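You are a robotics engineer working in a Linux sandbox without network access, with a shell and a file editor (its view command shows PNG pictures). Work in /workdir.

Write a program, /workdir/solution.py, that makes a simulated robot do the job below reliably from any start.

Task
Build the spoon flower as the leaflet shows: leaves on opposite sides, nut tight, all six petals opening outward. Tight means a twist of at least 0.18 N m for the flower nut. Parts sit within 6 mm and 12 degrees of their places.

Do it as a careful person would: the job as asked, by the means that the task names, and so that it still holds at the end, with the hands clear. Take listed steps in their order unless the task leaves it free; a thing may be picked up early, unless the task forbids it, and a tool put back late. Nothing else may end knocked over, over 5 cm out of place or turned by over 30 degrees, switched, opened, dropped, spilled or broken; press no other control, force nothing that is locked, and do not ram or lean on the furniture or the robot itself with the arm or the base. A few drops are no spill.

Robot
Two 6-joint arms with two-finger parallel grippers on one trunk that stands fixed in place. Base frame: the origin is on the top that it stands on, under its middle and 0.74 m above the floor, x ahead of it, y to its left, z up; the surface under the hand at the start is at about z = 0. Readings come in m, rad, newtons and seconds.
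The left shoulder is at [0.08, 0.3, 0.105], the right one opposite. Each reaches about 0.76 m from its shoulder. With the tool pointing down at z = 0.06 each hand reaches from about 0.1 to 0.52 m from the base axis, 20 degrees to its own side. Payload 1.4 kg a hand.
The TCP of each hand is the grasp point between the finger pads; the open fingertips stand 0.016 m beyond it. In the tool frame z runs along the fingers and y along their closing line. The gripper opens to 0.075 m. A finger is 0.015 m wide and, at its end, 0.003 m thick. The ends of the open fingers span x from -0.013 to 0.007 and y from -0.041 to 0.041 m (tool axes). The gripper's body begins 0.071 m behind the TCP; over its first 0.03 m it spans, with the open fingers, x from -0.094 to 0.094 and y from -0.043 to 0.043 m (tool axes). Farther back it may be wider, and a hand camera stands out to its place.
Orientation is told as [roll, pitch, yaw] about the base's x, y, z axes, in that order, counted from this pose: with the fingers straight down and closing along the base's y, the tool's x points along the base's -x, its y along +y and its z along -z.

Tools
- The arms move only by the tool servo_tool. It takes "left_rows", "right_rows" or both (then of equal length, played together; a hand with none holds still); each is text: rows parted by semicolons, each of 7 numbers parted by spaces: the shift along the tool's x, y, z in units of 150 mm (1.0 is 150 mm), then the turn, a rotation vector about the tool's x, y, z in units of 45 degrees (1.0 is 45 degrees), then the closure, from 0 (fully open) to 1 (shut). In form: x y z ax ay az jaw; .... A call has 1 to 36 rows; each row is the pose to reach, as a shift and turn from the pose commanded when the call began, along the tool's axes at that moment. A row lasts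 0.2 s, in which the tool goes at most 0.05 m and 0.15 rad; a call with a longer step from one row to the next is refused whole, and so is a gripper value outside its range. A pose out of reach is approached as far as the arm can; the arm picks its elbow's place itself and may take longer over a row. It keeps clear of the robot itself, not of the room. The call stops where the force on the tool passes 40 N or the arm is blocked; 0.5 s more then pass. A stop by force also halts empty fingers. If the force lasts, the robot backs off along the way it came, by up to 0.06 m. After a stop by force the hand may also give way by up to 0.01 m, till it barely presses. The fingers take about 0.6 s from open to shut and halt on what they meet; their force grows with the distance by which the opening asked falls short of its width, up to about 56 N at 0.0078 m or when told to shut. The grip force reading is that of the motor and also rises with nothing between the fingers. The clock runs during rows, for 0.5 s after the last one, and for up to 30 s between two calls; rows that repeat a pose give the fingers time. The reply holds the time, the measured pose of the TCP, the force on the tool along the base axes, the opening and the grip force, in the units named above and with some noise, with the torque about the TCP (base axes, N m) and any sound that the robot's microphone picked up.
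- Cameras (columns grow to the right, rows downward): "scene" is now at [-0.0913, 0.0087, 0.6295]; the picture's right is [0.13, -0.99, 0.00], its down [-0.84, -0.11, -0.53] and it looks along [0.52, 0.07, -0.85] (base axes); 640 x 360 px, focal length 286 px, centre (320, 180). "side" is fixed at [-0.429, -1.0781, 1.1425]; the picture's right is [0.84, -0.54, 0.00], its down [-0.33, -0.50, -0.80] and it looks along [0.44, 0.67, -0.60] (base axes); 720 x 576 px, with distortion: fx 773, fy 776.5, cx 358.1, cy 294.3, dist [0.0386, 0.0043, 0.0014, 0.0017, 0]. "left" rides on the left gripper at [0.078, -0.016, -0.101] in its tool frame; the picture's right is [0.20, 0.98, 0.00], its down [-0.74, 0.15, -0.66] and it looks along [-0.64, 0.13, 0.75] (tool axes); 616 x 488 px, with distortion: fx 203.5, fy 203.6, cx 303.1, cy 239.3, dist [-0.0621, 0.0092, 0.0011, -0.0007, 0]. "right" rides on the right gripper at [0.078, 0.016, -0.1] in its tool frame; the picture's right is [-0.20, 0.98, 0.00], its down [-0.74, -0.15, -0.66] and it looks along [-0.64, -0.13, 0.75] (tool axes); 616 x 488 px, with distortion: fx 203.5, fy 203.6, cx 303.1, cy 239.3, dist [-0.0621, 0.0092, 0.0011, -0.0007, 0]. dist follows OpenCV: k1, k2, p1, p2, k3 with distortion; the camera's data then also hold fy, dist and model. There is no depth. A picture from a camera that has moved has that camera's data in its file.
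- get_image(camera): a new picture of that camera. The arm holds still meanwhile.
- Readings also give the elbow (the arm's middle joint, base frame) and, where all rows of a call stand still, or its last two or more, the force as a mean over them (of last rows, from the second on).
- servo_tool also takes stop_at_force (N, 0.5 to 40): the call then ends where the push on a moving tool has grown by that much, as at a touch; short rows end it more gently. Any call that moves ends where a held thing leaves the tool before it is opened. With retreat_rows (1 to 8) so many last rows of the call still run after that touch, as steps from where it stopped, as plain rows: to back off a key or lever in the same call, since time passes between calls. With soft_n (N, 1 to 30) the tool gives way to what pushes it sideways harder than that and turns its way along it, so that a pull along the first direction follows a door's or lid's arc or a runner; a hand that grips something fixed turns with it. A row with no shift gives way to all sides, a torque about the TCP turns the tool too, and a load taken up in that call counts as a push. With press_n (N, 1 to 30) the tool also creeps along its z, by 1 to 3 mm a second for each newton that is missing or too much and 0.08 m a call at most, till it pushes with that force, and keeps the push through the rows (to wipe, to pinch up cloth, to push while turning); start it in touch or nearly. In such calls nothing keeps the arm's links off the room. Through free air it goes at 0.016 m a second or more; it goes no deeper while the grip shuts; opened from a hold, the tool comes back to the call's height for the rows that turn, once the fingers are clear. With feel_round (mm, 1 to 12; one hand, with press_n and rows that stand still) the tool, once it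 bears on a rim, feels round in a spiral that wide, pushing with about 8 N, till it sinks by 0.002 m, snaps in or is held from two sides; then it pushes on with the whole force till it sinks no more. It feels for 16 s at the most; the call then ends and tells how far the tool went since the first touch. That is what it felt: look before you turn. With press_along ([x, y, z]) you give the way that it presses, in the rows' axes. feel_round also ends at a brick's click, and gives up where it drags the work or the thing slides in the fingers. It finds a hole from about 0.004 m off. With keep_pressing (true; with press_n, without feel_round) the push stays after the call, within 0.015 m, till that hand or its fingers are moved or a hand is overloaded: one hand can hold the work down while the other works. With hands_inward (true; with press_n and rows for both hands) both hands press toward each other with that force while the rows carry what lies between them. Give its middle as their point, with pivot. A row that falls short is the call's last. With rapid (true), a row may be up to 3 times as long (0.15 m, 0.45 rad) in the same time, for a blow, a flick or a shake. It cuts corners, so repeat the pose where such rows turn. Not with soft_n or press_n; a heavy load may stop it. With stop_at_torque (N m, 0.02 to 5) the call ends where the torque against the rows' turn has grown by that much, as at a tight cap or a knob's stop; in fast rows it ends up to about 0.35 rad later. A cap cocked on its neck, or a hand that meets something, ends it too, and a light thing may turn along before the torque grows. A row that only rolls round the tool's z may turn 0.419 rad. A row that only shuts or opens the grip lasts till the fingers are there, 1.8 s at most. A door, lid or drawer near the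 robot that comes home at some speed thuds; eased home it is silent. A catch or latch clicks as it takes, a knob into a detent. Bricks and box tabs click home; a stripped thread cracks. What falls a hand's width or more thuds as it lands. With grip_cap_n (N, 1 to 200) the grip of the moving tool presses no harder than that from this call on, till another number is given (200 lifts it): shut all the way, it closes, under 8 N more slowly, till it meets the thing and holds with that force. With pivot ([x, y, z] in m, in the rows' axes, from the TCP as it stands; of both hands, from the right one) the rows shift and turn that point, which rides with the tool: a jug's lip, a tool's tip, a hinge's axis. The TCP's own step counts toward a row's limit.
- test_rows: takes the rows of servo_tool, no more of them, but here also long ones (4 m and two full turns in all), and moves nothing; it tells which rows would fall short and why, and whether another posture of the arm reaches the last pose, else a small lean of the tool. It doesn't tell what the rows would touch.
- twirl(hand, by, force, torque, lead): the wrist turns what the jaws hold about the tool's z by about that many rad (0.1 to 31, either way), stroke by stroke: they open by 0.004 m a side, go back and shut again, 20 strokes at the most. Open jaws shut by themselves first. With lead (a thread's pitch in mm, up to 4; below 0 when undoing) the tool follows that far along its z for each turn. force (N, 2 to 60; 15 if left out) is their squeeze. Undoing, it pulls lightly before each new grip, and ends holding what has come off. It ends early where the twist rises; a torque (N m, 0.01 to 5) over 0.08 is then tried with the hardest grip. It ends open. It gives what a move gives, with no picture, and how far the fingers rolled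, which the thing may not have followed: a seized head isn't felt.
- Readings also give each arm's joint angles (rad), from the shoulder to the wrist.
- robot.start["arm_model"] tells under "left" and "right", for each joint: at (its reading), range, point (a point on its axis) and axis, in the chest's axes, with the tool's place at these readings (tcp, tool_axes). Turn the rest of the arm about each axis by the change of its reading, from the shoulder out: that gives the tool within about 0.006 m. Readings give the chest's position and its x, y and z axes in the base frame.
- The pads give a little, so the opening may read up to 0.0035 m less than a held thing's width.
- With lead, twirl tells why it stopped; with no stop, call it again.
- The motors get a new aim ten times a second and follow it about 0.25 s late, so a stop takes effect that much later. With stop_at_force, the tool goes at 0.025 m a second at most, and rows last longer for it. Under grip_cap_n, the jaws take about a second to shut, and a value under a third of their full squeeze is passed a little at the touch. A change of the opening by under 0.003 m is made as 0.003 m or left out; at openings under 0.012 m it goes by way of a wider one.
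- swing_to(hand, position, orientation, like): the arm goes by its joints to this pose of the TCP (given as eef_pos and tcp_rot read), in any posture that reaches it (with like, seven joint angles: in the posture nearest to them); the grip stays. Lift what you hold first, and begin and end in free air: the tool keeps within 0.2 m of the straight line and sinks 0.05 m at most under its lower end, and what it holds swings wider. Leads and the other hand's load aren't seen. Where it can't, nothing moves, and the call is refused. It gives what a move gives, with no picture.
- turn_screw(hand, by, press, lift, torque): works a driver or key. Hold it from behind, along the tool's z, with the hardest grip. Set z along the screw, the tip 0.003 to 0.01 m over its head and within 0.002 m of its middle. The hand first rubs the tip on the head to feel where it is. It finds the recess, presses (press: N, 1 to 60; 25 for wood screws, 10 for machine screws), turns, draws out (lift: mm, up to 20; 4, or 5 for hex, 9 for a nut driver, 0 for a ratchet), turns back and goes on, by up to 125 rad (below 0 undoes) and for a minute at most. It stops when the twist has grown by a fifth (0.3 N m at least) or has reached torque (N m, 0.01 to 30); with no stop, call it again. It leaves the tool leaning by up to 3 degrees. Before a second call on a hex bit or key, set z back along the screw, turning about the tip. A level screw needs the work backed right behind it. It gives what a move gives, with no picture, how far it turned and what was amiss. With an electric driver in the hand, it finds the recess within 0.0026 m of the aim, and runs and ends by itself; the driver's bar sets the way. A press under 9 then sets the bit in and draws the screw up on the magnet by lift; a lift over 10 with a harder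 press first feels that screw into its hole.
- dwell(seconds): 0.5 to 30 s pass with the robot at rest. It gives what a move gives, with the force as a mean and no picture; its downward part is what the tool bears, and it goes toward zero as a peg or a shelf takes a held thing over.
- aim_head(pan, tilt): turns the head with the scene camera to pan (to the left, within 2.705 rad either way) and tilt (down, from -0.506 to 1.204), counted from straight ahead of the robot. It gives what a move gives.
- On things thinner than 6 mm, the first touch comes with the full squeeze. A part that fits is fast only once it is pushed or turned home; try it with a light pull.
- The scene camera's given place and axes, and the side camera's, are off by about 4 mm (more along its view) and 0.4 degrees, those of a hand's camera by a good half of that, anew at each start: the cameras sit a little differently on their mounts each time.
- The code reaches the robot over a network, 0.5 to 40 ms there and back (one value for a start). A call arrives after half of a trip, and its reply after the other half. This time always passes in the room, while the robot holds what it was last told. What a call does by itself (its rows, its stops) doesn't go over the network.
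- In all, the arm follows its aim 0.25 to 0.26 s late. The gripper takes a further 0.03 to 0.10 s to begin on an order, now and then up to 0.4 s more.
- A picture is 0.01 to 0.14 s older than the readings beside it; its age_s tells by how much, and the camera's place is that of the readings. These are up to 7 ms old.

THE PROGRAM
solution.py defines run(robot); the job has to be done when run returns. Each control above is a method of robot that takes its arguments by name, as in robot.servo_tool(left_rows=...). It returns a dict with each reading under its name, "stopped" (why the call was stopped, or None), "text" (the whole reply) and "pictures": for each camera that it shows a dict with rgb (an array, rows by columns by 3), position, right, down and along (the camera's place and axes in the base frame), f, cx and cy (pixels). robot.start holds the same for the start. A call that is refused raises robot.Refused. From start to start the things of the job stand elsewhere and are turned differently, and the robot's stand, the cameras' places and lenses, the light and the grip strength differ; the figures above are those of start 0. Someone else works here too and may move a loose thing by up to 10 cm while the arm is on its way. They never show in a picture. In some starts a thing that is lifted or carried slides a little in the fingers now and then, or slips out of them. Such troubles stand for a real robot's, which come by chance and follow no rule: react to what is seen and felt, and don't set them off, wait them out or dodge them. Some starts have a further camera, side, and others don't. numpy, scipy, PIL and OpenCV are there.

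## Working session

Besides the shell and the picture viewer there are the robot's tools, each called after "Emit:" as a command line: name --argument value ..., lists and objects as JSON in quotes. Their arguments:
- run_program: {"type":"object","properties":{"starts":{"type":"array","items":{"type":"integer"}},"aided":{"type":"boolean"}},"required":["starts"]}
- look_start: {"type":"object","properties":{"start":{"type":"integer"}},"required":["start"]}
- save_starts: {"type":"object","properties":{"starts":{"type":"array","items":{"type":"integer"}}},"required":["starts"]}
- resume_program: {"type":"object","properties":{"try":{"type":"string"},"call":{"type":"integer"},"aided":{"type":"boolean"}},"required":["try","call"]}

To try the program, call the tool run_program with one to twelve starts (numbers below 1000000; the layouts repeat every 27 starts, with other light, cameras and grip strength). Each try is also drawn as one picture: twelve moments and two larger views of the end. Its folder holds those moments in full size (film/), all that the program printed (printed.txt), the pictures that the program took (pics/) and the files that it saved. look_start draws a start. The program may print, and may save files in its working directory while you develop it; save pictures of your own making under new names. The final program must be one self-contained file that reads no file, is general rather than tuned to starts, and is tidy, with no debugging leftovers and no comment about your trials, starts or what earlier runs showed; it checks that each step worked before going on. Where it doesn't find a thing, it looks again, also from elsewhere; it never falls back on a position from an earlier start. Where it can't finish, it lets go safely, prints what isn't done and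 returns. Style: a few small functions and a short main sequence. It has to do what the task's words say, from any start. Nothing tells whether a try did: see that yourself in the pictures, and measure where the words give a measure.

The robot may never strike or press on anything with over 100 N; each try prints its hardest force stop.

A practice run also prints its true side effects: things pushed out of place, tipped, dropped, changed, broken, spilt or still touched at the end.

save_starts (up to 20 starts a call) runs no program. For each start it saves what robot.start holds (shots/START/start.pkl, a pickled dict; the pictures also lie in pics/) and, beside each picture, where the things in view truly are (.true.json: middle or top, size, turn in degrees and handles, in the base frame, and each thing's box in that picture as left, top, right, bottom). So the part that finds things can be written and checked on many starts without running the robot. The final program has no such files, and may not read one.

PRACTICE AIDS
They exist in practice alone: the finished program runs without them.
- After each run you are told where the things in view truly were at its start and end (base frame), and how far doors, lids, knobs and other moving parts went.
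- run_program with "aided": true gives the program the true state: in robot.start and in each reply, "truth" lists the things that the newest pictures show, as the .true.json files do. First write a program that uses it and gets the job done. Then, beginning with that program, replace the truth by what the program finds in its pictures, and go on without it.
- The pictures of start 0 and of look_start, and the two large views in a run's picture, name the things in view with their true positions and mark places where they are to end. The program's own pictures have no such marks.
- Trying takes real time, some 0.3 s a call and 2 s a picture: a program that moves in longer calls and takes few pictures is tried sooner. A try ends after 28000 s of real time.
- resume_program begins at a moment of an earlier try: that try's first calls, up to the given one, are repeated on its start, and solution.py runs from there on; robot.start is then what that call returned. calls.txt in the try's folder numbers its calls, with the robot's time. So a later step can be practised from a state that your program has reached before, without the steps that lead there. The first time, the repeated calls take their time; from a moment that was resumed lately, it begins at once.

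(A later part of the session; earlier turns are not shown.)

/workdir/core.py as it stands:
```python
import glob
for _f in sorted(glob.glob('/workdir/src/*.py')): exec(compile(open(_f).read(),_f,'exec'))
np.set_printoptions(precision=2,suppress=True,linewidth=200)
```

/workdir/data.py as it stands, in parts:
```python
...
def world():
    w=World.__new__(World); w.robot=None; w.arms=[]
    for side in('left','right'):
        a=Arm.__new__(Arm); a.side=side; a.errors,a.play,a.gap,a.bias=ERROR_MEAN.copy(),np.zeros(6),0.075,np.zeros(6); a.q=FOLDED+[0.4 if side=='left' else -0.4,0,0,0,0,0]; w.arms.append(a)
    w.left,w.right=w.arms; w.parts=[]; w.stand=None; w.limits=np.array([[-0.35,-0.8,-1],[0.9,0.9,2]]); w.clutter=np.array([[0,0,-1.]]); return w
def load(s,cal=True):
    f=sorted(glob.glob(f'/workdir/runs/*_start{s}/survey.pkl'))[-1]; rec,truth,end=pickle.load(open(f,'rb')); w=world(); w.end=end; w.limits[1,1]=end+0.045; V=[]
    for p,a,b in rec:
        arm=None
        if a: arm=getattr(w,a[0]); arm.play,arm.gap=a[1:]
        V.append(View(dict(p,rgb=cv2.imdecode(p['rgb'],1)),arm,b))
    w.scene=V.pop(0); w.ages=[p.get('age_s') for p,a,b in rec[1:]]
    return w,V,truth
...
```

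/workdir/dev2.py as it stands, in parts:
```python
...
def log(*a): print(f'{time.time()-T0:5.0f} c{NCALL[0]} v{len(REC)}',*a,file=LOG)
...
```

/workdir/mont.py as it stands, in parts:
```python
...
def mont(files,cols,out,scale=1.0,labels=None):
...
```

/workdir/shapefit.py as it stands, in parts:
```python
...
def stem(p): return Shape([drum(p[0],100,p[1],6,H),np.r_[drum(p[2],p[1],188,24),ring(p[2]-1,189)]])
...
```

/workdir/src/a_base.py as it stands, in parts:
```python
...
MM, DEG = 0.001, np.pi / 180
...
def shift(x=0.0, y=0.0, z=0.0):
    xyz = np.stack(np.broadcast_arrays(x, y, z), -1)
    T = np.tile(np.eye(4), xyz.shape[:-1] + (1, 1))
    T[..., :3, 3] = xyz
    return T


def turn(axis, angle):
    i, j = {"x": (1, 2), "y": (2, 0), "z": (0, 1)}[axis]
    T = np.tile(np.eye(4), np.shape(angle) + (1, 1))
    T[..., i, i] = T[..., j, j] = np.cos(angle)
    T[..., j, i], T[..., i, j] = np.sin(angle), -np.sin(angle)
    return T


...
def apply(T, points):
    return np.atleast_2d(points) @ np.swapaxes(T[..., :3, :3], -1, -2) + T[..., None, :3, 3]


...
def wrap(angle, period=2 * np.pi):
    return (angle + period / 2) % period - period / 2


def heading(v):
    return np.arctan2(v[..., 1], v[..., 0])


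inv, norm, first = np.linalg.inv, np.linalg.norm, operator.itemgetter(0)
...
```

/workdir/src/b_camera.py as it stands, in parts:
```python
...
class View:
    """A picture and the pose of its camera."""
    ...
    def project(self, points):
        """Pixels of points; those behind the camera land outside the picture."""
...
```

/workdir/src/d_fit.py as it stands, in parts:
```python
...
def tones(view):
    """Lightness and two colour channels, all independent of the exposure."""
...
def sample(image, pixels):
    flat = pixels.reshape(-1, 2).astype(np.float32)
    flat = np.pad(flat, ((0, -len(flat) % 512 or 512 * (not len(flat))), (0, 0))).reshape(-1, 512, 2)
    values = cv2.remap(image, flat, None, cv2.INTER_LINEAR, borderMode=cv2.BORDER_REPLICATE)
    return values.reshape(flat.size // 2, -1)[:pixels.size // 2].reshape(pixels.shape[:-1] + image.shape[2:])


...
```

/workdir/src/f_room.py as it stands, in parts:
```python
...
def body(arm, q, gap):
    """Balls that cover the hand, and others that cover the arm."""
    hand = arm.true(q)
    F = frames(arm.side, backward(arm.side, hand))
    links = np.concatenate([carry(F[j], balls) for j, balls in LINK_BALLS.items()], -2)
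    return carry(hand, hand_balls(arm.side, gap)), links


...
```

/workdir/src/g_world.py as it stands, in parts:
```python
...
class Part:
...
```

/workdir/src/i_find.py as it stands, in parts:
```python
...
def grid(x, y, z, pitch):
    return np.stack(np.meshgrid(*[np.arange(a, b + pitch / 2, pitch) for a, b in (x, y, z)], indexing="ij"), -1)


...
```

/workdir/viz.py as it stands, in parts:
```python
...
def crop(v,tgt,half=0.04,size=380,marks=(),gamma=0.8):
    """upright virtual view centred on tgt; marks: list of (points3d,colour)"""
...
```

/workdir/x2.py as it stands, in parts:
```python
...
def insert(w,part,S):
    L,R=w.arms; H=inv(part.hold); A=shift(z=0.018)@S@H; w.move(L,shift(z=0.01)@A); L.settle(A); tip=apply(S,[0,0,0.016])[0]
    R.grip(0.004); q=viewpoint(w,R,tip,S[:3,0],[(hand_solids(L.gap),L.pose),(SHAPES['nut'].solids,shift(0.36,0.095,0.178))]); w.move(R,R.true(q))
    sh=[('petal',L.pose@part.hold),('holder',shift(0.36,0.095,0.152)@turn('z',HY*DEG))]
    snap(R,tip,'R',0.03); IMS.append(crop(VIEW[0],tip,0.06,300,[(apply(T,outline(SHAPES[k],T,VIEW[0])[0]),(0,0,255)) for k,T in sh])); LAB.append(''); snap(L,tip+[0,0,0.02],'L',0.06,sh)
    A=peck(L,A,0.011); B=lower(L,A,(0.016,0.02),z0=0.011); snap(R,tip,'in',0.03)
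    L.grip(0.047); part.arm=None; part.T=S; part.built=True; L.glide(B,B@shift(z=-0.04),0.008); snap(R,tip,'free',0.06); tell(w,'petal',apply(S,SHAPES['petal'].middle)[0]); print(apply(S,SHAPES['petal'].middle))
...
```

```bash
cd /workdir; cat xlib.py x2.py; cat old/i_try.py | head -120; cat mock.py truth.py mont.py
```

```text
import sys,pickle,os,time; sys.path.insert(0,'/workdir')
from viz import over,crop
from mont import mont
np.set_printoptions(precision=2,suppress=True,linewidth=200)
NAME={'stem sleeve':'sleeve','spoon leaf':'leaf','petal holder':'holder','centre disc':'disc','flower nut':'nut','spoon petal':'petal'}
U6=np.array([MM]*3+[DEG]*3); IMS=[];LAB=[];VIEW=[]
def truth_pose(t):
    k=NAME[t['name']]; return k,shift(*t['centre'])@turn('z',t['yaw']*DEG)@turn('y',t['tilt']*DEG)@shift(*-SHAPES[k].middle)
def snap(a,tgt,label='',half=0.045,shapes=()):
    v=a.look(); VIEW[:]=[v]; IMS.append(crop(v,tgt,half,300,[(apply(T,outline(SHAPES[k],T,v)[0]),(0,0,255)) for k,T in shapes])); LAB.append(label); return v
def tell(w,k,p,label=''):
    tr=w.robot.get_image(camera='scene')['truth']; t=min([t for t in tr if NAME.get(t['name'],t['name'])==k],key=lambda t:norm(np.array(t['centre'][:len(p)])-p)); print(label,k,t['centre'],t['yaw'],t['tilt']); return t
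def setup(robot):
    w=World(robot); err,W,P=pickle.load(open('/workdir/err25.pkl','rb'))
    for a in w.arms: a.errors=err[a.side]; a.base=W
    w.clutter=np.vstack([P[(P[:,2]>0.05)&((P[:,0]>0.53)|(P[:,1]<-0.33))]]+[shift(*c)[:3,3]+np.mgrid[-a:a:.004,-b:b:.004,.005:.011:.005].reshape(3,-1).T for c,a,b in(((.37,.28,0),.135,.075),((.363,-.072,0),.14,.085))])
    w.clutter=np.vstack([w.clutter,np.mgrid[.3:.46:.008,-.62:-.335:.008,0:.05:.008].reshape(3,-1).T])
    w.limits=np.array([[-0.35,-0.8,-1],[0.8,0.49,2]])
    w.stand=Part('stand',shift(0.36,0.095,0)@turn('z',-np.pi/2)); w.stand.built=True
    w.parts=[w.stand]+[Part(*truth_pose(t)) for t in robot.get_image(camera='scene')['truth'] if t['name'] in NAME]
    for p in w.parts: p.built=norm(p.middle[:2]-[0.36,0.095])<0.05
    print(len(w.parts),'parts'); return w
def take(w,a,part,g,force=30):
    G=part.T@g; U=shift(z=LIFT)@G; a.grip(WIDTH[part.kind]+SPARE); w.move(a,U); a.settle(U,1.5*MM); N=shift(z=0.008)@G; a.glide(U,N,0.004); a.settle(N,1.5*MM,5); a.glide(N,G)
    if norm((a.pose-G)[:3,3])>2*MM: a.settle(G,2*MM,4)
    miss=(inv(G)@a.pose)[:3,3]/MM; a.grip(0,force); print(' take',a.side,part.kind,'gap',a.gap,'miss',miss,'tilt',round(np.arccos(-g[2,2])/DEG))
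    part.arm,part.hold=a,inv(a.pose)@part.T; part.hold=shift(y=-apply(part.hold,apply(g@PAD,[0,0,0]))[0,1])@part.hold; a.glide(G,shift(z=0.04)@G,0.008)
    v=a.look(); T,sc=fit(part.shape,a.pose@part.hold,[v],[1.5*MM]*3+[3*DEG]*3,(6,4,3,2,2,1.5)); print('  in hand',untwist(inv(a.pose@part.hold)@T)/U6,round(sc,2))
    if a.gap<WIDTH[part.kind]-4*MM: raise Failed('missed')
def put(w,a,part,place):
    G=shift(z=MM)@place@inv(part.hold); U=shift(z=LIFT)@G; w.move(a,U); a.glide(U,G); a.grip(WIDTH[part.kind]+SPARE); part.arm=None; part.T=place; a.glide(G,U,0.008)
def fetch(w,part,wanted,merit):
    for i in range(3):
        room=room_to_pick(w.space(w.left,[part],True),part.T@wanted,WIDTH[part.kind])
        if room.max()>0.5*MM: return take(w,w.left,part,wanted[(np.minimum(room,4*MM)/MM+merit-99*(room<0.5*MM)).argmax()])
        t=time.time(); a,g,place=better_place(w,part,wanted); print('stage',place[:2,3],time.time()-t); take(w,a,part,g); put(w,a,part,place)
PECKS=[(0,0)]+[p[:2] for p in ring(1.7,0,6)]+[p[:2] for p in ring(3.2,0,12)]
def peck(L,A,depth,pecks=PECKS):
    for p in pecks:
        top=shift(*np.array(p)*MM)@A; L.settle(top,tries=1); z=L.pose[2,3]; low=shift(z=-depth)@top; L.glide(top,low,0.0015); lag=depth-(z-L.pose[2,3]); print('   peck',np.round(p,1),'lag',round(lag/MM,1),(L.pose-low)[:2,3]/MM)
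        if lag<2.5*MM: top[:2,3]=L.pose[:2,3]; return top
        L.glide(low,top,0.004)
    raise Failed('peck')
def lower(L,A,steps,stop=0.004,z0=0):
    B=B0=shift(z=-z0)@A
    for dz in steps:
        B=shift(z=-dz)@A; L.glide(B0,B,0.0015); B0=B; print('  ',dz,(L.pose-B)[:3,3]/MM,L.reply['left_contact_force'])
        if (L.pose-B)[2,3]>stop: break
    return B
def thread(w,part,yaws,prefer,depths,let=True):
    L=w.left; g=grasps(part.kind); P=shift(0.36,0.095,0.194)@turn('z',np.array(yaws)*DEG); q=L.joints(P[:,None]@g)
    tilt=np.arccos(-g[:,2,2])/DEG; sl=np.minimum(slack(q),slack(L.joints(shift(z=0.012)@P[:,None]@g)))/DEG
    sc=np.minimum(sl,8)-abs(tilt-prefer)*0.1-abs(q[...,4])/DEG*0.02; ok=sl.max(0)>4
    fetch(w,part,g[ok],sc.max(0)[ok]); q=L.joints(P@inv(part.hold)); P=P[(np.minimum(slack(q)/DEG,8)-abs(q[...,4])/DEG*0.02).argmax()]
    A=P@inv(part.hold); w.move(L,shift(z=0.012)@A); L.settle(A); snap(L,P[:3,3],part.kind,shapes=[(part.kind,L.pose@part.hold),('stand',w.stand.T)])
    A=peck(L,A,depths[0]); B=lower(L,A,depths[1:],z0=depths[0]); snap(L,L.pose[:3,3],'low',0.06)
    if let:
        L.grip(WIDTH[part.kind]+SPARE); part.arm=None; w.robot.dwell(seconds=0.5); part.T=truth_pose(tell(w,part.kind,(L.pose@part.hold)[:3,3]-[0,0,0.005]))[1]; part.built=True; L.glide(B,B@shift(z=-0.045),0.01)
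    return B
def loose(w,k): return [p for p in w.parts if p.kind==k and not p.built]
def run(robot):
    w=setup(robot)
    try: main(w,w.left,w.right)
    finally:
        if IMS: mont(IMS,6,'/workdir/v/a.png',1,LAB)
def alpha(g): return np.arctan2(g[...,0,2],-g[...,2,2])/DEG
def socket(w,k): return shift(0.36,0.095,0.152)@turn('z',(HY+60*k)*DEG)@shift(0.0205,0,0.0045)
def wanted_for(w,S):
    g=grasps('petal'); sp=w.space(w.left,[],True); room=np.min([room_at(sp,shift(z=z)@S@g,gap) for z,gap in((0,0.047),(0.025,0.037))],0)
    sl=slack(w.left.joints(shift(z=0.025)@S@g))/DEG; ok=(room>2*MM)&(sl>6); print('alphas',alpha(g[ok]).round()); return g[ok]
def insert(w,part,S):
    L,R=w.arms; H=inv(part.hold); A=shift(z=0.018)@S@H; w.move(L,shift(z=0.01)@A); L.settle(A); tip=apply(S,[0,0,0.016])[0]
    R.grip(0.004); q=viewpoint(w,R,tip,S[:3,0],[(hand_solids(L.gap),L.pose),(SHAPES['nut'].solids,shift(0.36,0.095,0.178))]); w.move(R,R.true(q))
    sh=[('petal',L.pose@part.hold),('holder',shift(0.36,0.095,0.152)@turn('z',HY*DEG))]
    snap(R,tip,'R',0.03); IMS.append(crop(VIEW[0],tip,0.06,300,[(apply(T,outline(SHAPES[k],T,VIEW[0])[0]),(0,0,255)) for k,T in sh])); LAB.append(''); snap(L,tip+[0,0,0.02],'L',0.06,sh)
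    A=peck(L,A,0.011); B=lower(L,A,(0.016,0.02),z0=0.011); snap(R,tip,'in',0.03)
    L.grip(0.047); part.arm=None; part.T=S; part.built=True; L.glide(B,B@shift(z=-0.04),0.008); snap(R,tip,'free',0.06); tell(w,'petal',apply(S,SHAPES['petal'].middle)[0]); print(apply(S,SHAPES['petal'].middle))
def regrasp(w,part,wanted):
    L,R=w.arms; P,new,pinch=plan_regrasp(w,part,wanted); w.move(L,P@inv(part.hold)); L.settle(P@inv(part.hold),2*MM); P=L.pose@part.hold
    V=P@pinch; R.grip(0.024); w.move(R,V@shift(z=-0.03)); R.settle(V@shift(z=-0.03),1.5*MM); R.glide(V@shift(z=-0.03),V); R.settle(V,1*MM); snap(R,P[:3,3],'vice',0.05,[('petal',P)])
    R.grip(0,40); print('vice gap',R.gap); T=L.pose; L.grip(0.049); part.arm,part.hold=R,inv(R.pose)@P; L.glide(T,T@shift(z=-0.03),0.008); snap(R,P[:3,3],'held',0.07,[('petal',R.pose@part.hold)])
    G=R.pose@part.hold@new; w.move(L,G@shift(z=-0.03)); L.settle(G@shift(z=-0.03),1.5*MM); snap(L,apply(P,BOWL*MM)[0],'before',0.06,[('petal',R.pose@part.hold)]); L.glide(G@shift(z=-0.03),G); L.settle(G,1*MM); L.grip(0,40); print('gap',L.gap)
    part.arm,part.hold=L,inv(L.pose)@R.pose@part.hold; T=R.pose; R.grip(0.024); R.glide(T,T@shift(z=-0.03),0.008); snap(R,P[:3,3],'after',0.07,[('petal',L.pose@part.hold)])
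def petal(w,k,part):
    L=w.left; S=socket(w,k); g=wanted_for(w,S); sp=w.space(L,[part],True); room=room_to_pick(sp,part.T@g,0.037)
    if room.max()>0.5*MM: take(w,L,part,g[(np.minimum(room,3*MM)/MM+alpha(g)*0.02).argmax()],40)
    else:
        a=grasps('petal'); room=room_to_pick(sp,part.T@a,0.037); take(w,L,part,a[(np.minimum(room,3*MM)/MM-abs(alpha(a)-50)*0.02).argmax()],40); regrasp(w,part,g)
    print('alpha',alpha(inv(part.hold))); insert(w,part,S)
def near(w,x,y): return min(loose(w,'petal'),key=lambda p:norm(p.middle[:2]-[x,y]))
HY=-34
def viewpoint(world, arm, point, direction, screens):
    """Joint angles from which the arm's camera best tells where the point lies along that direction."""
    q = RNG.uniform(LOW + 0.1, HIGH - 0.1, (40000, 6))
    q[:, 0] = heading(point - SHOULDER[arm.side]) + RNG.normal(0, 0.4, len(q))
    C = arm.true(q) @ arm.mount()
    P, D = np.einsum("nji,nj->ni", C[:, :3, :3], point - C[:, :3, 3]), np.einsum("nji,j->ni", C[:, :3, :3], direction)
    rise = unit(C[:, :3, 3] - point)[:, 2]
    good = (P[:, 2] > 0.07) & (abs(P[:, :2]) < [1.0, 0.75] * P[:, 2:]).all(1) & (rise > 0.15) & (rise < 0.65)
    q, C, P, D = q[good], C[good], P[good], D[good]
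    merit = norm(np.cross(unit(P), D), axis=1) ** 3 / np.maximum(P[:, 2], 0.11)
    best = np.argsort(-merit)[:300]
    for i in best[world.space(arm).clearance(q[best], arm.gap) > 8 * MM]:
        near = point + np.r_[np.eye(3), -np.eye(3)] * 6 * MM
        if not any(solid.hides(apply(inv(S), C[i, :3, 3])[0], apply(inv(S), near), 0).any()
                   for solids, S in screens + [(hand_solids(arm.gap), arm.true(q[i]))] for solid in solids):
            return q[i]
    raise Failed("no place to watch from")


PINCHES = np.array([shift(z=13 * MM) @ turn("x", lean * DEG) @ turn("z", roll * DEG) @ inv(PAD)
                    for lean in range(-90, 91, 15) for roll in (-90, 90)])


def plan_regrasp(world, part, wanted):
    left, right = world.arms
    n = 40000
    q = RNG.uniform(LOW + 0.15, HIGH - 0.15, (n, 6))
    q[:, 0] = RNG.uniform(-1.5, -0.3, n)
    P = left.true(q) @ part.hold
    P = P[(abs(P[:, :3, 3] - [0.3, 0, 0.2]) < [0.15, 0.2, 0.12]).all(1)].repeat(8, 0)
    new, pinch = wanted[RNG.integers(len(wanted), size=len(P))], PINCHES[RNG.integers(len(PINCHES), size=len(P))]
    hands = [(left, P @ inv(part.hold)), (left, P @ new), (right, P @ pinch)]
    ease = np.min([slack(arm.joints(T @ shift(z=-back))) for arm, T in hands for back in (0, 0.03)], 0)
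    good = np.flatnonzero(ease > 8 * DEG)[:400]
    room = np.min([room_at(world.space(arm, [part], True), T[good], 0.05) for arm, T in hands], 0)
    first, second, vice = [np.concatenate(body(arm, arm.joints(T[good]), 0.04), -2)[:, ::2] for arm, T in hands]
    merit = np.min([room, apart(first, vice), apart(second, vice)], 0).clip(max=0.02) + 0.03 * np.minimum(ease[good], 0.4) - 0.02 * P[good, 2, 3]
    i = good[merit.argmax()]
    print("regrasp", len(P), len(good), P[i, :3, 3], ease[i] / DEG, room[merit.argmax()], apart(first, vice)[merit.argmax()], apart(second, vice)[merit.argmax()], [arm.joints(T[i]) / DEG for arm, T in hands])
    return P[i], new[i], pinch[i]
"""dry run: python3 mock.py START  (kinematics only, pictures are stale)"""
import sys,pickle,numpy as np,runpy,time
from scipy.spatial.transform import Rotation as Rot
from truth import things
import core
class Mock:
    class Refused(Exception): pass
    def __init__(s,n):
        s.start=pickle.load(open(f'/workdir/shots/{n}/start.pkl','rb')); s.truth=things(n); s.T={}; s.gap={'left':.075,'right':.075}; s.calls=0; s.t=0
        for h in s.gap:
            T=core.shift(*s.start[h+'_eef_pos']); T[:3,:3]=Rot.from_euler('xyz',s.start[h+'_tcp_rot']).as_matrix(); s.T[h]=T@core.DOWN
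    def reply(s):
        r={'stopped':None,'text':'','time_s':s.t}; s.calls+=1
        for h,T in s.T.items(): r.update({h+'_eef_pos':T[:3,3].tolist(),h+'_tcp_rot':Rot.from_matrix((T@core.DOWN)[:3,:3]).as_euler('xyz').tolist(),h+'_finger_gap':s.gap[h],h+'_finger_force':0,h+'_contact_force':[0,0,0],h+'_wrist_torque':[0,0,0]})
        return r
    def swing_to(s,**k): return s.reply()
    def dwell(s,**k): return s.reply()
    def aim_head(s,**k): return s.reply()
    def servo_tool(s,rapid=False,**k):
        for h in s.T:
            if h+'_rows' in k:
                R=np.array([r.split() for r in k[h+'_rows'].split(';')],float); assert len(R)<=36; P=[s.T[h]]+[s.T[h]@core.twist(r[:6]*np.repeat([.15,np.pi/4],3)) for r in R]
                for a,b in zip(P,P[1:]):
                    d=core.untwist(np.linalg.inv(a)@b); assert np.linalg.norm(d[:3])<.05*(1+2*rapid) and np.linalg.norm(d[3:])<.15*(1+2*rapid),d
                    if core.slack(core.backward(h,b))<0: print('mock: beyond limits',core.backward(h,b)/core.DEG)
                s.T[h]=P[-1]; s.gap[h]=max(0.075*(1-R[-1,6]),0.05 if R[-1,6]==1 else 0); s.t+=.2*len(R)+.5
        return s.reply()
    def get_image(s,camera):
        p=dict(s.start['pictures'][camera])
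        if camera in s.T:
            C=s.T[camera]@core.MOUNT[camera]; p.update(position=C[:3,3],right=C[:3,0],down=C[:3,1],along=C[:3,2])
        return {'pictures':{camera:p},'truth':s.truth}
if __name__=='__main__':
    m=Mock(int(sys.argv[1])); t=time.time(); runpy.run_path('/workdir/solution.py')['run'](m); print('calls',m.calls,'sim',m.t,'real',time.time()-t)
import json,glob,sys
def things(s):
    T={}
    for f in sorted(glob.glob(f'/workdir/shots/{s}/pics/*.true.json')):
        for t in json.load(open(f))['things']:
            T[(t['name'],tuple(t['centre']))]=t
    return sorted(T.values(),key=lambda t:t['name'])
if __name__=='__main__':
  for s in sys.argv[1:]:
    print('--',s)
    for t in things(s):
        print('  %-13s'%t['name'],t['centre'],'yaw',t['yaw'],'tilt',t['tilt'],{k:v for k,v in t.items() if k not in('name','centre','yaw','tilt','box','size','foot_top_z')} or '')
import sys,cv2,numpy as np
def mont(files,cols,out,scale=1.0,labels=None):
    ims=[]
    for i,f in enumerate(files):
        im=cv2.imread(f) if isinstance(f,str) else f
        if scale!=1: im=cv2.resize(im,None,fx=scale,fy=scale,interpolation=cv2.INTER_CUBIC if scale>1 else cv2.INTER_AREA)
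        im=im.copy()
        if labels: cv2.putText(im,str(labels[i]),(5,18),0,0.55,(0,255,255),1,cv2.LINE_AA)
        ims.append(im)
    h=max(i.shape[0] for i in ims); w=max(i.shape[1] for i in ims)
    rows=(len(ims)+cols-1)//cols
    M=np.zeros((rows*h,cols*w,3),np.uint8)
    for k,i in enumerate(ims): M[k//cols*h:k//cols*h+i.shape[0],k%cols*w:k%cols*w+i.shape[1]]=i
    cv2.imwrite(out,M)
if __name__=='__main__':
    import os
    mont(sys.argv[4:],int(sys.argv[2]),sys.argv[1],float(sys.argv[3]),[os.path.basename(f) for f in sys.argv[4:]])
```

```bash
cd /workdir; ls runs/039_start17 | head -70; cat runs/039_start17/log.txt; cat runs/039_start6/log.txt; tail -20 runs/039_start6/printed.txt; tail -5 runs/039_start6/calls.txt; cat runs/039_start5/log.txt; cat runs/039_start5/printed.txt
```

```text
calls.txt
film
film.png
log.txt
pics
printed.txt
solution.py
survey0.pkl
view0.pkl
view1.pkl
view10.pkl
view11.pkl
view12.pkl
view13.pkl
view14.pkl
view15.pkl
view16.pkl
view17.pkl
view18.pkl
view19.pkl
view2.pkl
view20.pkl
view21.pkl
view22.pkl
view23.pkl
view24.pkl
view25.pkl
view26.pkl
view27.pkl
view28.pkl
view29.pkl
view3.pkl
view30.pkl
view31.pkl
view32.pkl
view33.pkl
view34.pkl
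view35.pkl
view36.pkl
view37.pkl
view38.pkl
view4.pkl
view5.pkl
view6.pkl
view7.pkl
view8.pkl
view9.pkl
   65 c78 v25 fixtures 16
  107 c86 v27 closer [ 0.54 -0.28  0.01] [(25, 'r', 0.16), (26, 'r', 0.16)] 15
  111 c86 v27 found holder [0.55] 31
  143 c97 v29 closer [0.15 0.04 0.  ] [(27, 'r', 0.12), (28, 'l', 0.16)] 15
  157 c105 v31 closer [0.49 0.12 0.01] [(29, 'l', 0.15), (30, 'l', 0.22)] 11
  170 c114 v33 closer [0.17 0.17 0.  ] [(31, 'l', 0.14), (32, 'r', 0.14)] 11
  173 c114 v33 found petal [0.67 0.67 0.66 0.66 0.6  0.61] 62
  178 c114 v33 found leaf [0.75 0.68] 5
  202 c122 v35 closer [ 0.47 -0.22  0.03] [(33, 'r', 0.12), (34, 'r', 0.15)] 17
  204 c122 v35 found sleeve [0.78 0.72 0.5 ] 26
  205 c122 v35 found disc [0.74] 1
  210 c122 v35 found nut [0.82] 6
  229 c135 v39 closer [0.36 0.05 0.15] [(35, 'l', 0.09), (36, 'l', 0.1), (37, 'r', 0.11), (38, 'r', 0.11)] 18
  237 c135 v39 survey yaw -124 ho55/2/2 pe67/2/-0 pe67/3/2 pe66/1/1 pe66/1/0 pe60/1/-0 pe61/2/1 le75/1/-1 le68/1/-0 sl78/2/-0 sl72/2/0 sl50/2/2 di74/1/1 nu82/1/1
  File "solution.py", line 1241, in run
    w=World(Spy(robot)); wake(w); survey(w); print(report(w),round(time.time()-T0),len(REC))
                                  ~~~~~~^^^
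  File "solution.py", line 1224, in h
    t=time.time(); r=g(*a,**k); f(r,time.time()-t,*a,**k); return r
                     ~^^^^^^^^
  File "solution.py", line 1185, in survey
    views = tour(world)
  File "solution.py", line 1098, in tour
    world.move(arm, T)
    ~~~~~~~~~~^^^^^^^^
  File "solution.py", line 788, in move
    arm.travel([q])
    ~~~~~~~~~~^^^^^
  File "solution.py", line 561, in travel
    self.send(self.steps(path, stride) + [path[-1]] * 2)
    ~~~~~~~~~^^^^^^^^^^^^^^^^^^^^^^^^^^^^^^^^^^^^^^^^^^^
  File "solution.py", line 547, in send
    raise Failed(f"the {self.side} arm stopped: {reason}")
<run_path>.Failed: the left arm stopped: out of reach
62 96.0 s get_image
63 100.8 s servo_tool
64 100.8 s get_image
65 102.5 s servo_tool
66 103.2 s swing_to
   72 c73 v25 fixtures 18
  112 c79 v27 closer [0.13 0.02 0.01] [(25, 'l', 0.13), (26, 'l', 0.15)] 16
  118 c79 v27 found holder [0.46] 33
  143 c86 v29 closer [0.26 0.28 0.01] [(27, 'l', 0.13), (28, 'l', 0.14)] 12
  159 c93 v31 closer [0.28 0.21 0.01] [(29, 'l', 0.12), (30, 'r', 0.15)] 14
  169 c98 v33 closer [0.1  0.11 0.  ] [(31, 'r', 0.12), (32, 'r', 0.12)] 7
  187 c104 v35 closer [0.44 0.09 0.01] [(33, 'l', 0.2), (34, 'r', 0.19)] 16
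  205 c113 v37 closer [ 0.5  -0.4   0.02] [(35, 'r', 0.18), (36, 'r', 0.26)] 14
  208 c113 v37 found petal [0.72 0.55 0.61 0.42 0.53] 90
  223 c119 v39 closer [ 0.03 -0.14  0.01] [(37, 'r', 0.14), (38, 'r', 0.14)] 10
  237 c125 v41 closer [ 0.22 -0.27  0.01] [(39, 'r', 0.13), (40, 'r', 0.15)] 11
  239 c125 v41 found leaf [0.65 0.61] 31
  258 c133 v43 closer [ 0.46 -0.17  0.03] [(41, 'r', 0.13), (42, 'r', 0.15)] 14
  274 c142 v45 closer [ 0.45 -0.25  0.02] [(43, 'l', 0.14), (44, 'l', 0.15)] 15
  294 c152 v47 closer [0.39 0.   0.02] [(45, 'r', 0.13), (46, 'l', 0.16)] 18
  296 c152 v47 found sleeve [0.57 0.43 0.62] 57
  315 c161 v49 closer [ 0.17 -0.13  0.01] [(47, 'r', 0.13), (48, 'l', 0.13)] 18
  316 c161 v49 found disc [0.44] 20
  319 c161 v49 found nut [0.78] 4
  345 c176 v53 closer [0.31 0.04 0.15] [(49, 'r', 0.1), (50, 'l', 0.11), (51, 'l', 0.09), (52, 'r', 0.12)] 26
  355 c176 v53 survey yaw -88 ho46/3/1 pe72/2/0 pe55/3/3 pe61/3/-0 pe42/3/1 pe53/1/2 le65/4/-1 le61/2/-0 sl57/2/1 sl43/3/0 sl62/3/2 di44/3/0 nu78/1/3
yaw -88 ho46/3/1 pe72/2/0 pe55/3/3 pe61/3/-0 pe42/3/1 pe53/1/2 le65/4/-1 le61/2/-0 sl57/2/1 sl43/3/0 sl62/3/2 di44/3/0 nu78/1/3 355 53
```

```bash
cd /workdir; cat >> data.py <<'EOF'
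def run(folder,state='survey0',upto=999):
    """world (from a state dump) and views of a run folder"""
    folder=glob.glob(f'/workdir/runs/{folder}*')[0] if not os.path.isdir(f'/workdir/runs/{folder}') else f'/workdir/runs/{folder}'
    w=world(); V=[]; w.built=[]; S=None
    if os.path.exists(f'{folder}/{state}.pkl'):
        S=pickle.load(open(f'{folder}/{state}.pkl','rb')); w.end=S['end']; w.limits[1,1]=w.end+0.045; w.clutter=S['clutter']; w.built=S['built']; w.truth=S['truth']
        w.parts=[Part(k,T,s) for k,T,s,*_ in S['parts']]; w.stand=w.parts[0]
        for a,e in zip(w.arms,S['errors']): a.errors=e
    for n in range(upto):
        f=f'{folder}/view{n}.pkl'
        if not os.path.exists(f): break
        V.append(view(w,f,S is None)); V[-1].n=n
    return w,V
def view(w,f,own=False):
    p,a,b,e=pickle.load(open(f,'rb'))[:4]; arm=None
    if a:
        arm=getattr(w,a[0]); arm.play,arm.gap=a[1:]
        if own: arm.errors=e
    return View(dict(p,rgb=cv2.imdecode(p['rgb'],1)),arm,b)
EOF
cat > t1.py <<'EOF'
from data import *
import data
for f in '039_start5','039_start17':
    w,V=data.run(f)
    for v in V[25:]:
        h,l=body(v.arm,v.q,0.075); print(f,v.n,v.arm.side,'low hand',round((h[:,2]-h[:,3]).min()/MM),'tcp',v.hand[:3,3],'eye',v.eye)
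EOF
python3 t1.py; python3 - <<'EOF'
import pickle,sys
sys.path.insert(0,'/workdir')
from data import *
import data
w,V=data.run('039_start6')
for v in V[1:]: print(v.n,v.arm.side,v.q/DEG)
EOF
```

```text
039_start5 25 left low hand 18 tcp [0.19 0.01 0.05] eye [ 0.08 -0.02  0.12]
039_start5 26 left low hand 62 tcp [0.07 0.06 0.08] eye [0.17 0.14 0.09]
039_start5 27 left low hand 25 tcp [0.25 0.21 0.06] eye [0.25 0.32 0.13]
039_start5 28 left low hand 42 tcp [0.24 0.31 0.07] eye [0.2  0.18 0.09]
039_start5 29 left low hand 46 tcp [0.33 0.21 0.09] eye [0.21 0.22 0.11]
039_start5 30 right low hand 52 tcp [0.28 0.24 0.08] eye [0.35 0.14 0.12]
039_start5 31 right low hand 8 tcp [0.11 0.15 0.04] eye [0.18 0.05 0.07]
039_start5 32 right low hand 16 tcp [0.13 0.13 0.04] eye [0.01 0.11 0.08]
039_start5 33 left low hand 107 tcp [0.44 0.12 0.15] eye [0.31 0.14 0.15]
039_start5 34 right low hand 38 tcp [0.43 0.07 0.07] eye [ 0.39 -0.01  0.16]
039_start5 35 right low hand 31 tcp [ 0.52 -0.28  0.05] eye [ 0.42 -0.27  0.12]
039_start5 36 right low hand 130 tcp [ 0.43 -0.32  0.16] eye [ 0.4  -0.38  0.27]
039_start5 37 right low hand 39 tcp [ 0.04 -0.13  0.06] eye [-0.04 -0.19  0.13]
039_start5 38 right low hand 34 tcp [-0.01 -0.12  0.05] eye [ 0.08 -0.11  0.14]
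039_start5 39 right low hand 44 tcp [ 0.25 -0.21  0.08] eye [ 0.18 -0.3   0.14]
039_start5 40 right low hand 64 tcp [ 0.26 -0.27  0.09] eye [ 0.21 -0.16  0.11]
039_start5 41 right low hand 72 tcp [ 0.47 -0.19  0.11] eye [ 0.42 -0.08  0.11]
039_start5 42 right low hand 47 tcp [ 0.43 -0.17  0.07] eye [ 0.46 -0.28  0.13]
039_start5 43 left low hand 66 tcp [ 0.47 -0.24  0.11] eye [ 0.35 -0.29  0.11]
039_start5 44 left low hand 81 tcp [ 0.48 -0.25  0.12] eye [ 0.42 -0.14  0.11]
039_start5 45 right low hand 42 tcp [0.41 0.01 0.08] eye [0.28 0.02 0.1 ]
039_start5 46 left low hand 47 tcp [ 0.38 -0.    0.07] eye [0.39 0.1  0.14]
039_start5 47 right low hand 21 tcp [ 0.11 -0.09  0.06] eye [ 0.18 -0.18  0.13]
039_start5 48 left low hand 12 tcp [ 0.15 -0.13  0.03] eye [ 0.23 -0.05  0.08]
039_start5 49 right low hand 179 tcp [0.27 0.1  0.22] eye [ 0.27 -0.03  0.2 ]
039_start5 50 left low hand 54 tcp [0.32 0.08 0.09] eye [0.26 0.12 0.2 ]
039_start5 51 left low hand 169 tcp [ 0.3  -0.01  0.19] eye [0.37 0.11 0.19]
039_start5 52 right low hand 175 tcp [0.29 0.07 0.22] eye [ 0.39 -0.01  0.22]
039_start17 25 right low hand 22 tcp [ 0.53 -0.26  0.06] eye [ 0.47 -0.33  0.15]
039_start17 26 right low hand 24 tcp [ 0.53 -0.28  0.05] eye [ 0.5  -0.16  0.1 ]
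039_start17 27 right low hand 13 tcp [0.19 0.08 0.03] eye [0.08 0.06 0.1 ]
039_start17 28 left low hand 47 tcp [0.15 0.02 0.06] eye [0.26 0.07 0.11]
039_start17 29 left low hand 32 tcp [0.49 0.17 0.08] eye [0.4  0.1  0.13]
039_start17 30 left low hand 79 tcp [0.47 0.16 0.12] eye [0.44 0.29 0.15]
039_start17 31 left low hand 35 tcp [0.18 0.15 0.06] eye [0.23 0.27 0.08]
039_start17 32 right low hand 39 tcp [0.2  0.21 0.08] eye [0.18 0.09 0.12]
039_start17 33 right low hand 24 tcp [ 0.45 -0.27  0.07] eye [ 0.41 -0.16  0.12]
039_start17 34 right low hand 54 tcp [ 0.46 -0.21  0.08] eye [ 0.47 -0.32  0.14]
039_start17 35 left low hand 145 tcp [0.43 0.01 0.22] eye [ 0.31 -0.03  0.17]
039_start17 36 left low hand 108 tcp [ 0.35 -0.01  0.15] eye [0.3  0.11 0.18]
039_start17 37 right low hand 150 tcp [0.3  0.05 0.19] eye [ 0.39 -0.04  0.2 ]
039_start17 38 right low hand 73 tcp [0.32 0.11 0.1 ] eye [0.26 0.02 0.17]
1 right [  85.84  -42.35  134.36   78.04   49.   -105.07]
2 right [ 96.38 -16.12 126.29  70.8   48.01 -94.79]
3 right [ 93.08  24.23  69.49  70.02  21.36 -87.67]
4 right [ 19.72 -48.58 123.18  72.99  11.57 -83.67]
5 right [ 47.95 -30.8  119.1   74.18  32.14 -63.03]
6 right [ 28.46  30.09  51.19  61.14 -24.7   68.  ]
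7 right [ 56.24 -36.4  116.24  74.29  -8.63  69.3 ]
8 right [ 66.95  -0.   103.41  47.15 -15.3   75.1 ]
9 right [51.5  -4.54 95.03 80.87 -2.1  85.48]
10 right [ 43.08  21.23  66.98  45.44   1.81 108.63]
11 left [ -67.8    24.64   62.22   66.12   -7.87 -109.9 ]
12 left [ -79.18    6.33  113.14    4.38   14.25 -104.3 ]
13 left [ -40.59   -7.27   99.43   57.53   23.56 -100.91]
14 left [-72.14  27.77  63.91  61.93  -9.28 -79.77]
15 left [-71.68   9.87  79.13  75.43   3.28 -74.4 ]
16 left [-11.17 -11.76  92.39  70.11  11.21 -72.64]
17 left [ 16.43 -54.85 129.97  72.67  26.56 -72.43]
18 left [-43.46  27.14  53.82  58.22  13.66 -70.19]
19 left [-25.19  12.73  77.9   41.63  34.09 -68.04]
20 left [-12.12  18.18  68.1   70.76  37.26 -57.84]
21 left [-73.07  -4.92  91.67  76.78  10.08 -39.3 ]
22 left [-92.46   4.19 102.53  59.01 -36.18  67.27]
```

```bash
cd /workdir; cat > t1.py <<'EOF'
from data import *
import data,viz
from mont import mont
I=[];L=[]
for f,ns in ('039_start17',range(35,39)),('039_start3',range(35,39)),('039_start5',range(49,53)):
    w,V=data.run(f); ns=range(len(V)-4,len(V))
    for n in ns:
        v=V[n]; p=apply(w.stand.T,[0,0,0.158])[0]; I.append(viz.crop(v,p,0.025,300)); L.append(f'{f[9:]} az{heading(v.eye-p)/DEG:.0f} d{norm(v.eye-p)/MM:.0f}')
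mont(I,4,'v/a.png',1,L)
EOF
python3 t1.py
```

```text
(no output)
```

View /workdir/v/a.png

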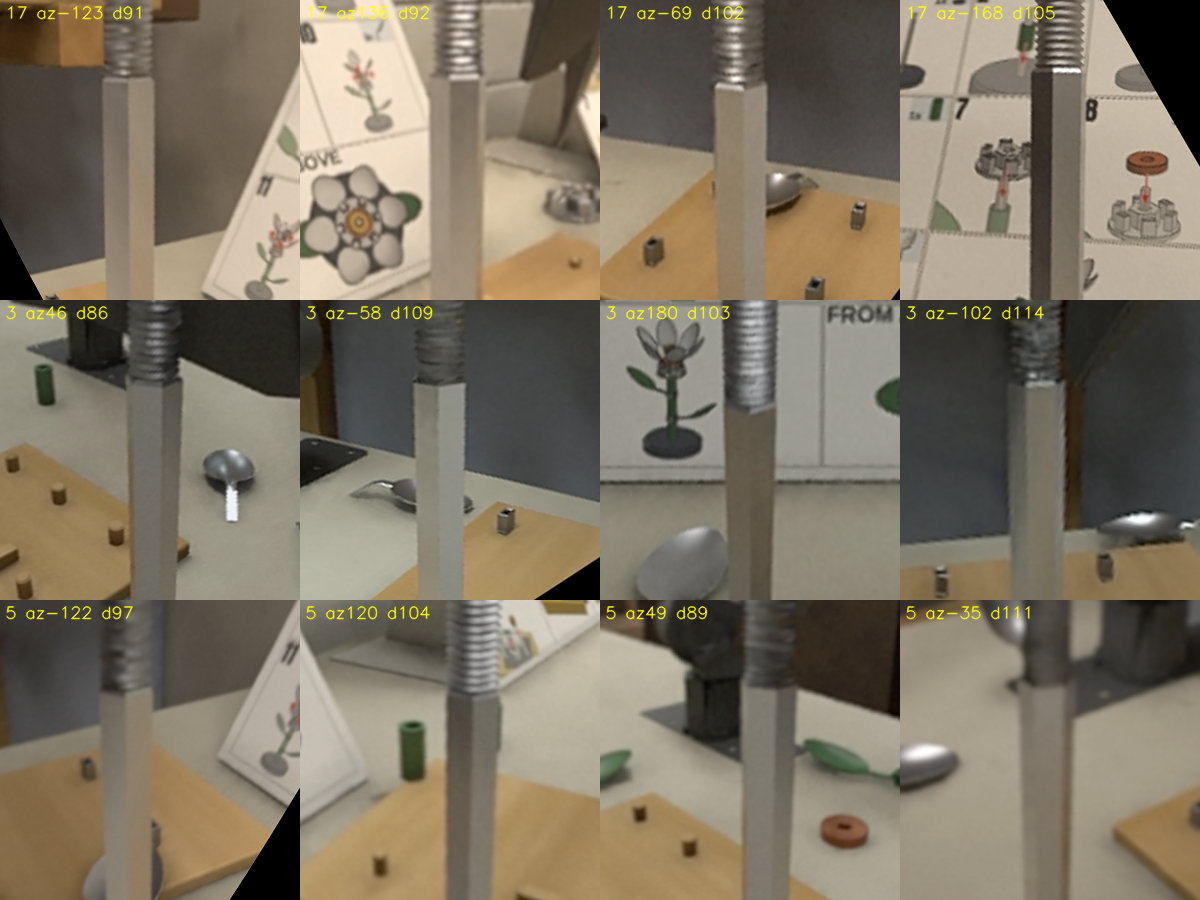

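```bash
cd /workdir; cat > t1.py <<'EOF'
from data import *
import data
def flats(stand, views):
    """How far the stem's flats are turned in the stand's frame, by the steps in tone across the stem."""
    turns, cells = np.arange(-30, 30) * DEG, grid((0, 0), (-6 * MM, 6 * MM), (0.135, 0.166), 0.2 * MM)[0]
    misfit = np.zeros(len(turns))
    for view in views:
        bearing = heading(apply(inv(stand), view.eye)[0])
        profile = np.median(sample(tones(view), view.project(apply(stand @ turn("z", bearing), cells))), 1)
        corners = 4.65 * MM * np.sin(wrap(turns - bearing, np.pi / 3)[:, None] + np.array([-90, -30, 30, 90]) * DEG)
        corners = np.arange(-1, 1.1, 0.2)[:, None, None, None] * MM + corners[:, None]
        faces = np.diff(np.tanh((cells[:, :1, 1] - corners) / (0.55 * MM)), prepend=1, append=-1)
        rest = ((profile - faces @ np.linalg.pinv(faces,1e-3) @ profile) ** 2).sum((2, 3)).min(0)
        misfit += np.log(rest); print('   view',round(bearing/DEG),turns[rest.argmin()]/DEG,np.log(rest.max()/rest.min()))
    return turns[misfit.argmin()]
for f in ('039_start17','039_start3','039_start5'):
    w,V=data.run(f); t=time.time()
    print(f,wrap(heading(w.stand.T[:3,0])+flats(w.stand.T,V[-4:])+np.pi/2,np.pi/3)/DEG,time.time()-t)
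EOF
python3 t1.py
```

```text
   view 1 -18.0 3.080205254737213
   view -101 -23.0 2.4599918671907783
   view 54 24.0 2.269553982848421
   view -44 -22.0 2.5557792782004505
039_start17 3.409636039225694 0.07254648208618164
   view 134 -5.0 3.4232043911404753
   view 31 -11.0 2.8492798942459956
   view -92 3.0 3.1692376468666237
   view -13 -13.0 2.861372699126488
039_start3 -6.607006041030875 0.06629180908203125
   view -34 11.0 1.2933225020067791
   view -151 -3.0 2.875005191949494
   view 137 -25.0 0.6859399172004669
   view 53 2.0 2.0512179203446124
039_start5 3.7579709903489884 0.0649876594543457
```

```bash
cd /workdir; cat plot.py; cat > t1.py <<'EOF'
from data import *
import data
from mont import mont
I=[];L=[]
for f in ('039_start17','039_start3','039_start5'):
    w,V=data.run(f); stand=shift(*w.stand.T[:3,3])@turn('z',-np.pi/2)
    for v in V[-4:]:
        cells=grid((0, 0), (-8 * MM, 8 * MM), (0.10, 0.172), 0.1 * MM)[0]
        bearing = heading(apply(inv(stand), v.eye)[0])
        px=v.project(apply(stand @ turn("z", bearing), cells))
        im=sample(v.rgb,px).transpose(1,0,2)[::-4,:,::-1]; im=cv2.resize(im,None,fx=2,fy=1)
        prof=np.median(sample(tones(v),px)[:,350:660],1); g=norm(np.gradient(prof,axis=0),axis=1)*10
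        P=np.full((120,im.shape[1],3),255,np.uint8); cv2.polylines(P,[np.int32(np.c_[np.arange(len(g))*2,119-np.sqrt(g)*110])],False,(0,0,0))
        for c in 4.65*np.sin(wrap(-bearing,np.pi/3)+np.array([-90,-30,30,90])*DEG): cv2.line(P,(int(c*20+160),0),(int(c*20+160),119),(0,0,255))
        I.append(np.vstack([im,P])); L.append(f'{wrap(-bearing,np.pi/3)/DEG:.0f}')
mont(I,4,'v/a.png',1,L)
EOF
python3 t1.py
```

```text
import cv2,numpy as np
def plot(series,xr=None,yr=None,size=(640,400),title='',line=False):
    W,H=size; im=np.full((H,W,3),255,np.uint8); cols=[(200,0,0),(0,0,220),(0,150,0),(0,140,220),(180,0,180),(120,120,0),(0,0,0)]
    xs=np.concatenate([np.ravel(s[0]) for s in series]); ys=np.concatenate([np.ravel(s[1]) for s in series])
    xr=xr or (xs.min(),xs.max()+1e-9); yr=yr or (ys.min(),ys.max()+1e-9)
    fx=lambda x:40+(x-xr[0])/(xr[1]-xr[0])*(W-50); fy=lambda y:H-25-(y-yr[0])/(yr[1]-yr[0])*(H-45)
    def ticks(a,b):
        s=10**np.floor(np.log10((b-a)/4)); s*=1 if (b-a)/s<9 else 2 if (b-a)/s<18 else 5
        return np.arange(np.ceil(a/s)*s,b+1e-12,s)
    for t in ticks(*xr): cv2.line(im,(int(fx(t)),20),(int(fx(t)),H-25),(220,220,220)); cv2.putText(im,'%.4g'%round(t,9),(int(fx(t))-10,H-8),0,0.35,(0,0,0))
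    for t in ticks(*yr): cv2.line(im,(40,int(fy(t))),(W-10,int(fy(t))),(220,220,220)); cv2.putText(im,'%.4g'%round(t,9),(2,int(fy(t))+4),0,0.35,(0,0,0))
    for k,s in enumerate(series):
        P=np.c_[fx(np.asarray(s[0],float)),fy(np.asarray(s[1],float))].clip(-1e4,1e4)
        if line: cv2.polylines(im,[P.astype(np.int32)],False,cols[k%7],1,cv2.LINE_AA)
        for p in P: cv2.circle(im,(int(p[0]),int(p[1])),1,cols[k%7],-1)
    cv2.putText(im,title,(45,14),0,0.45,(0,0,0)); return im
```

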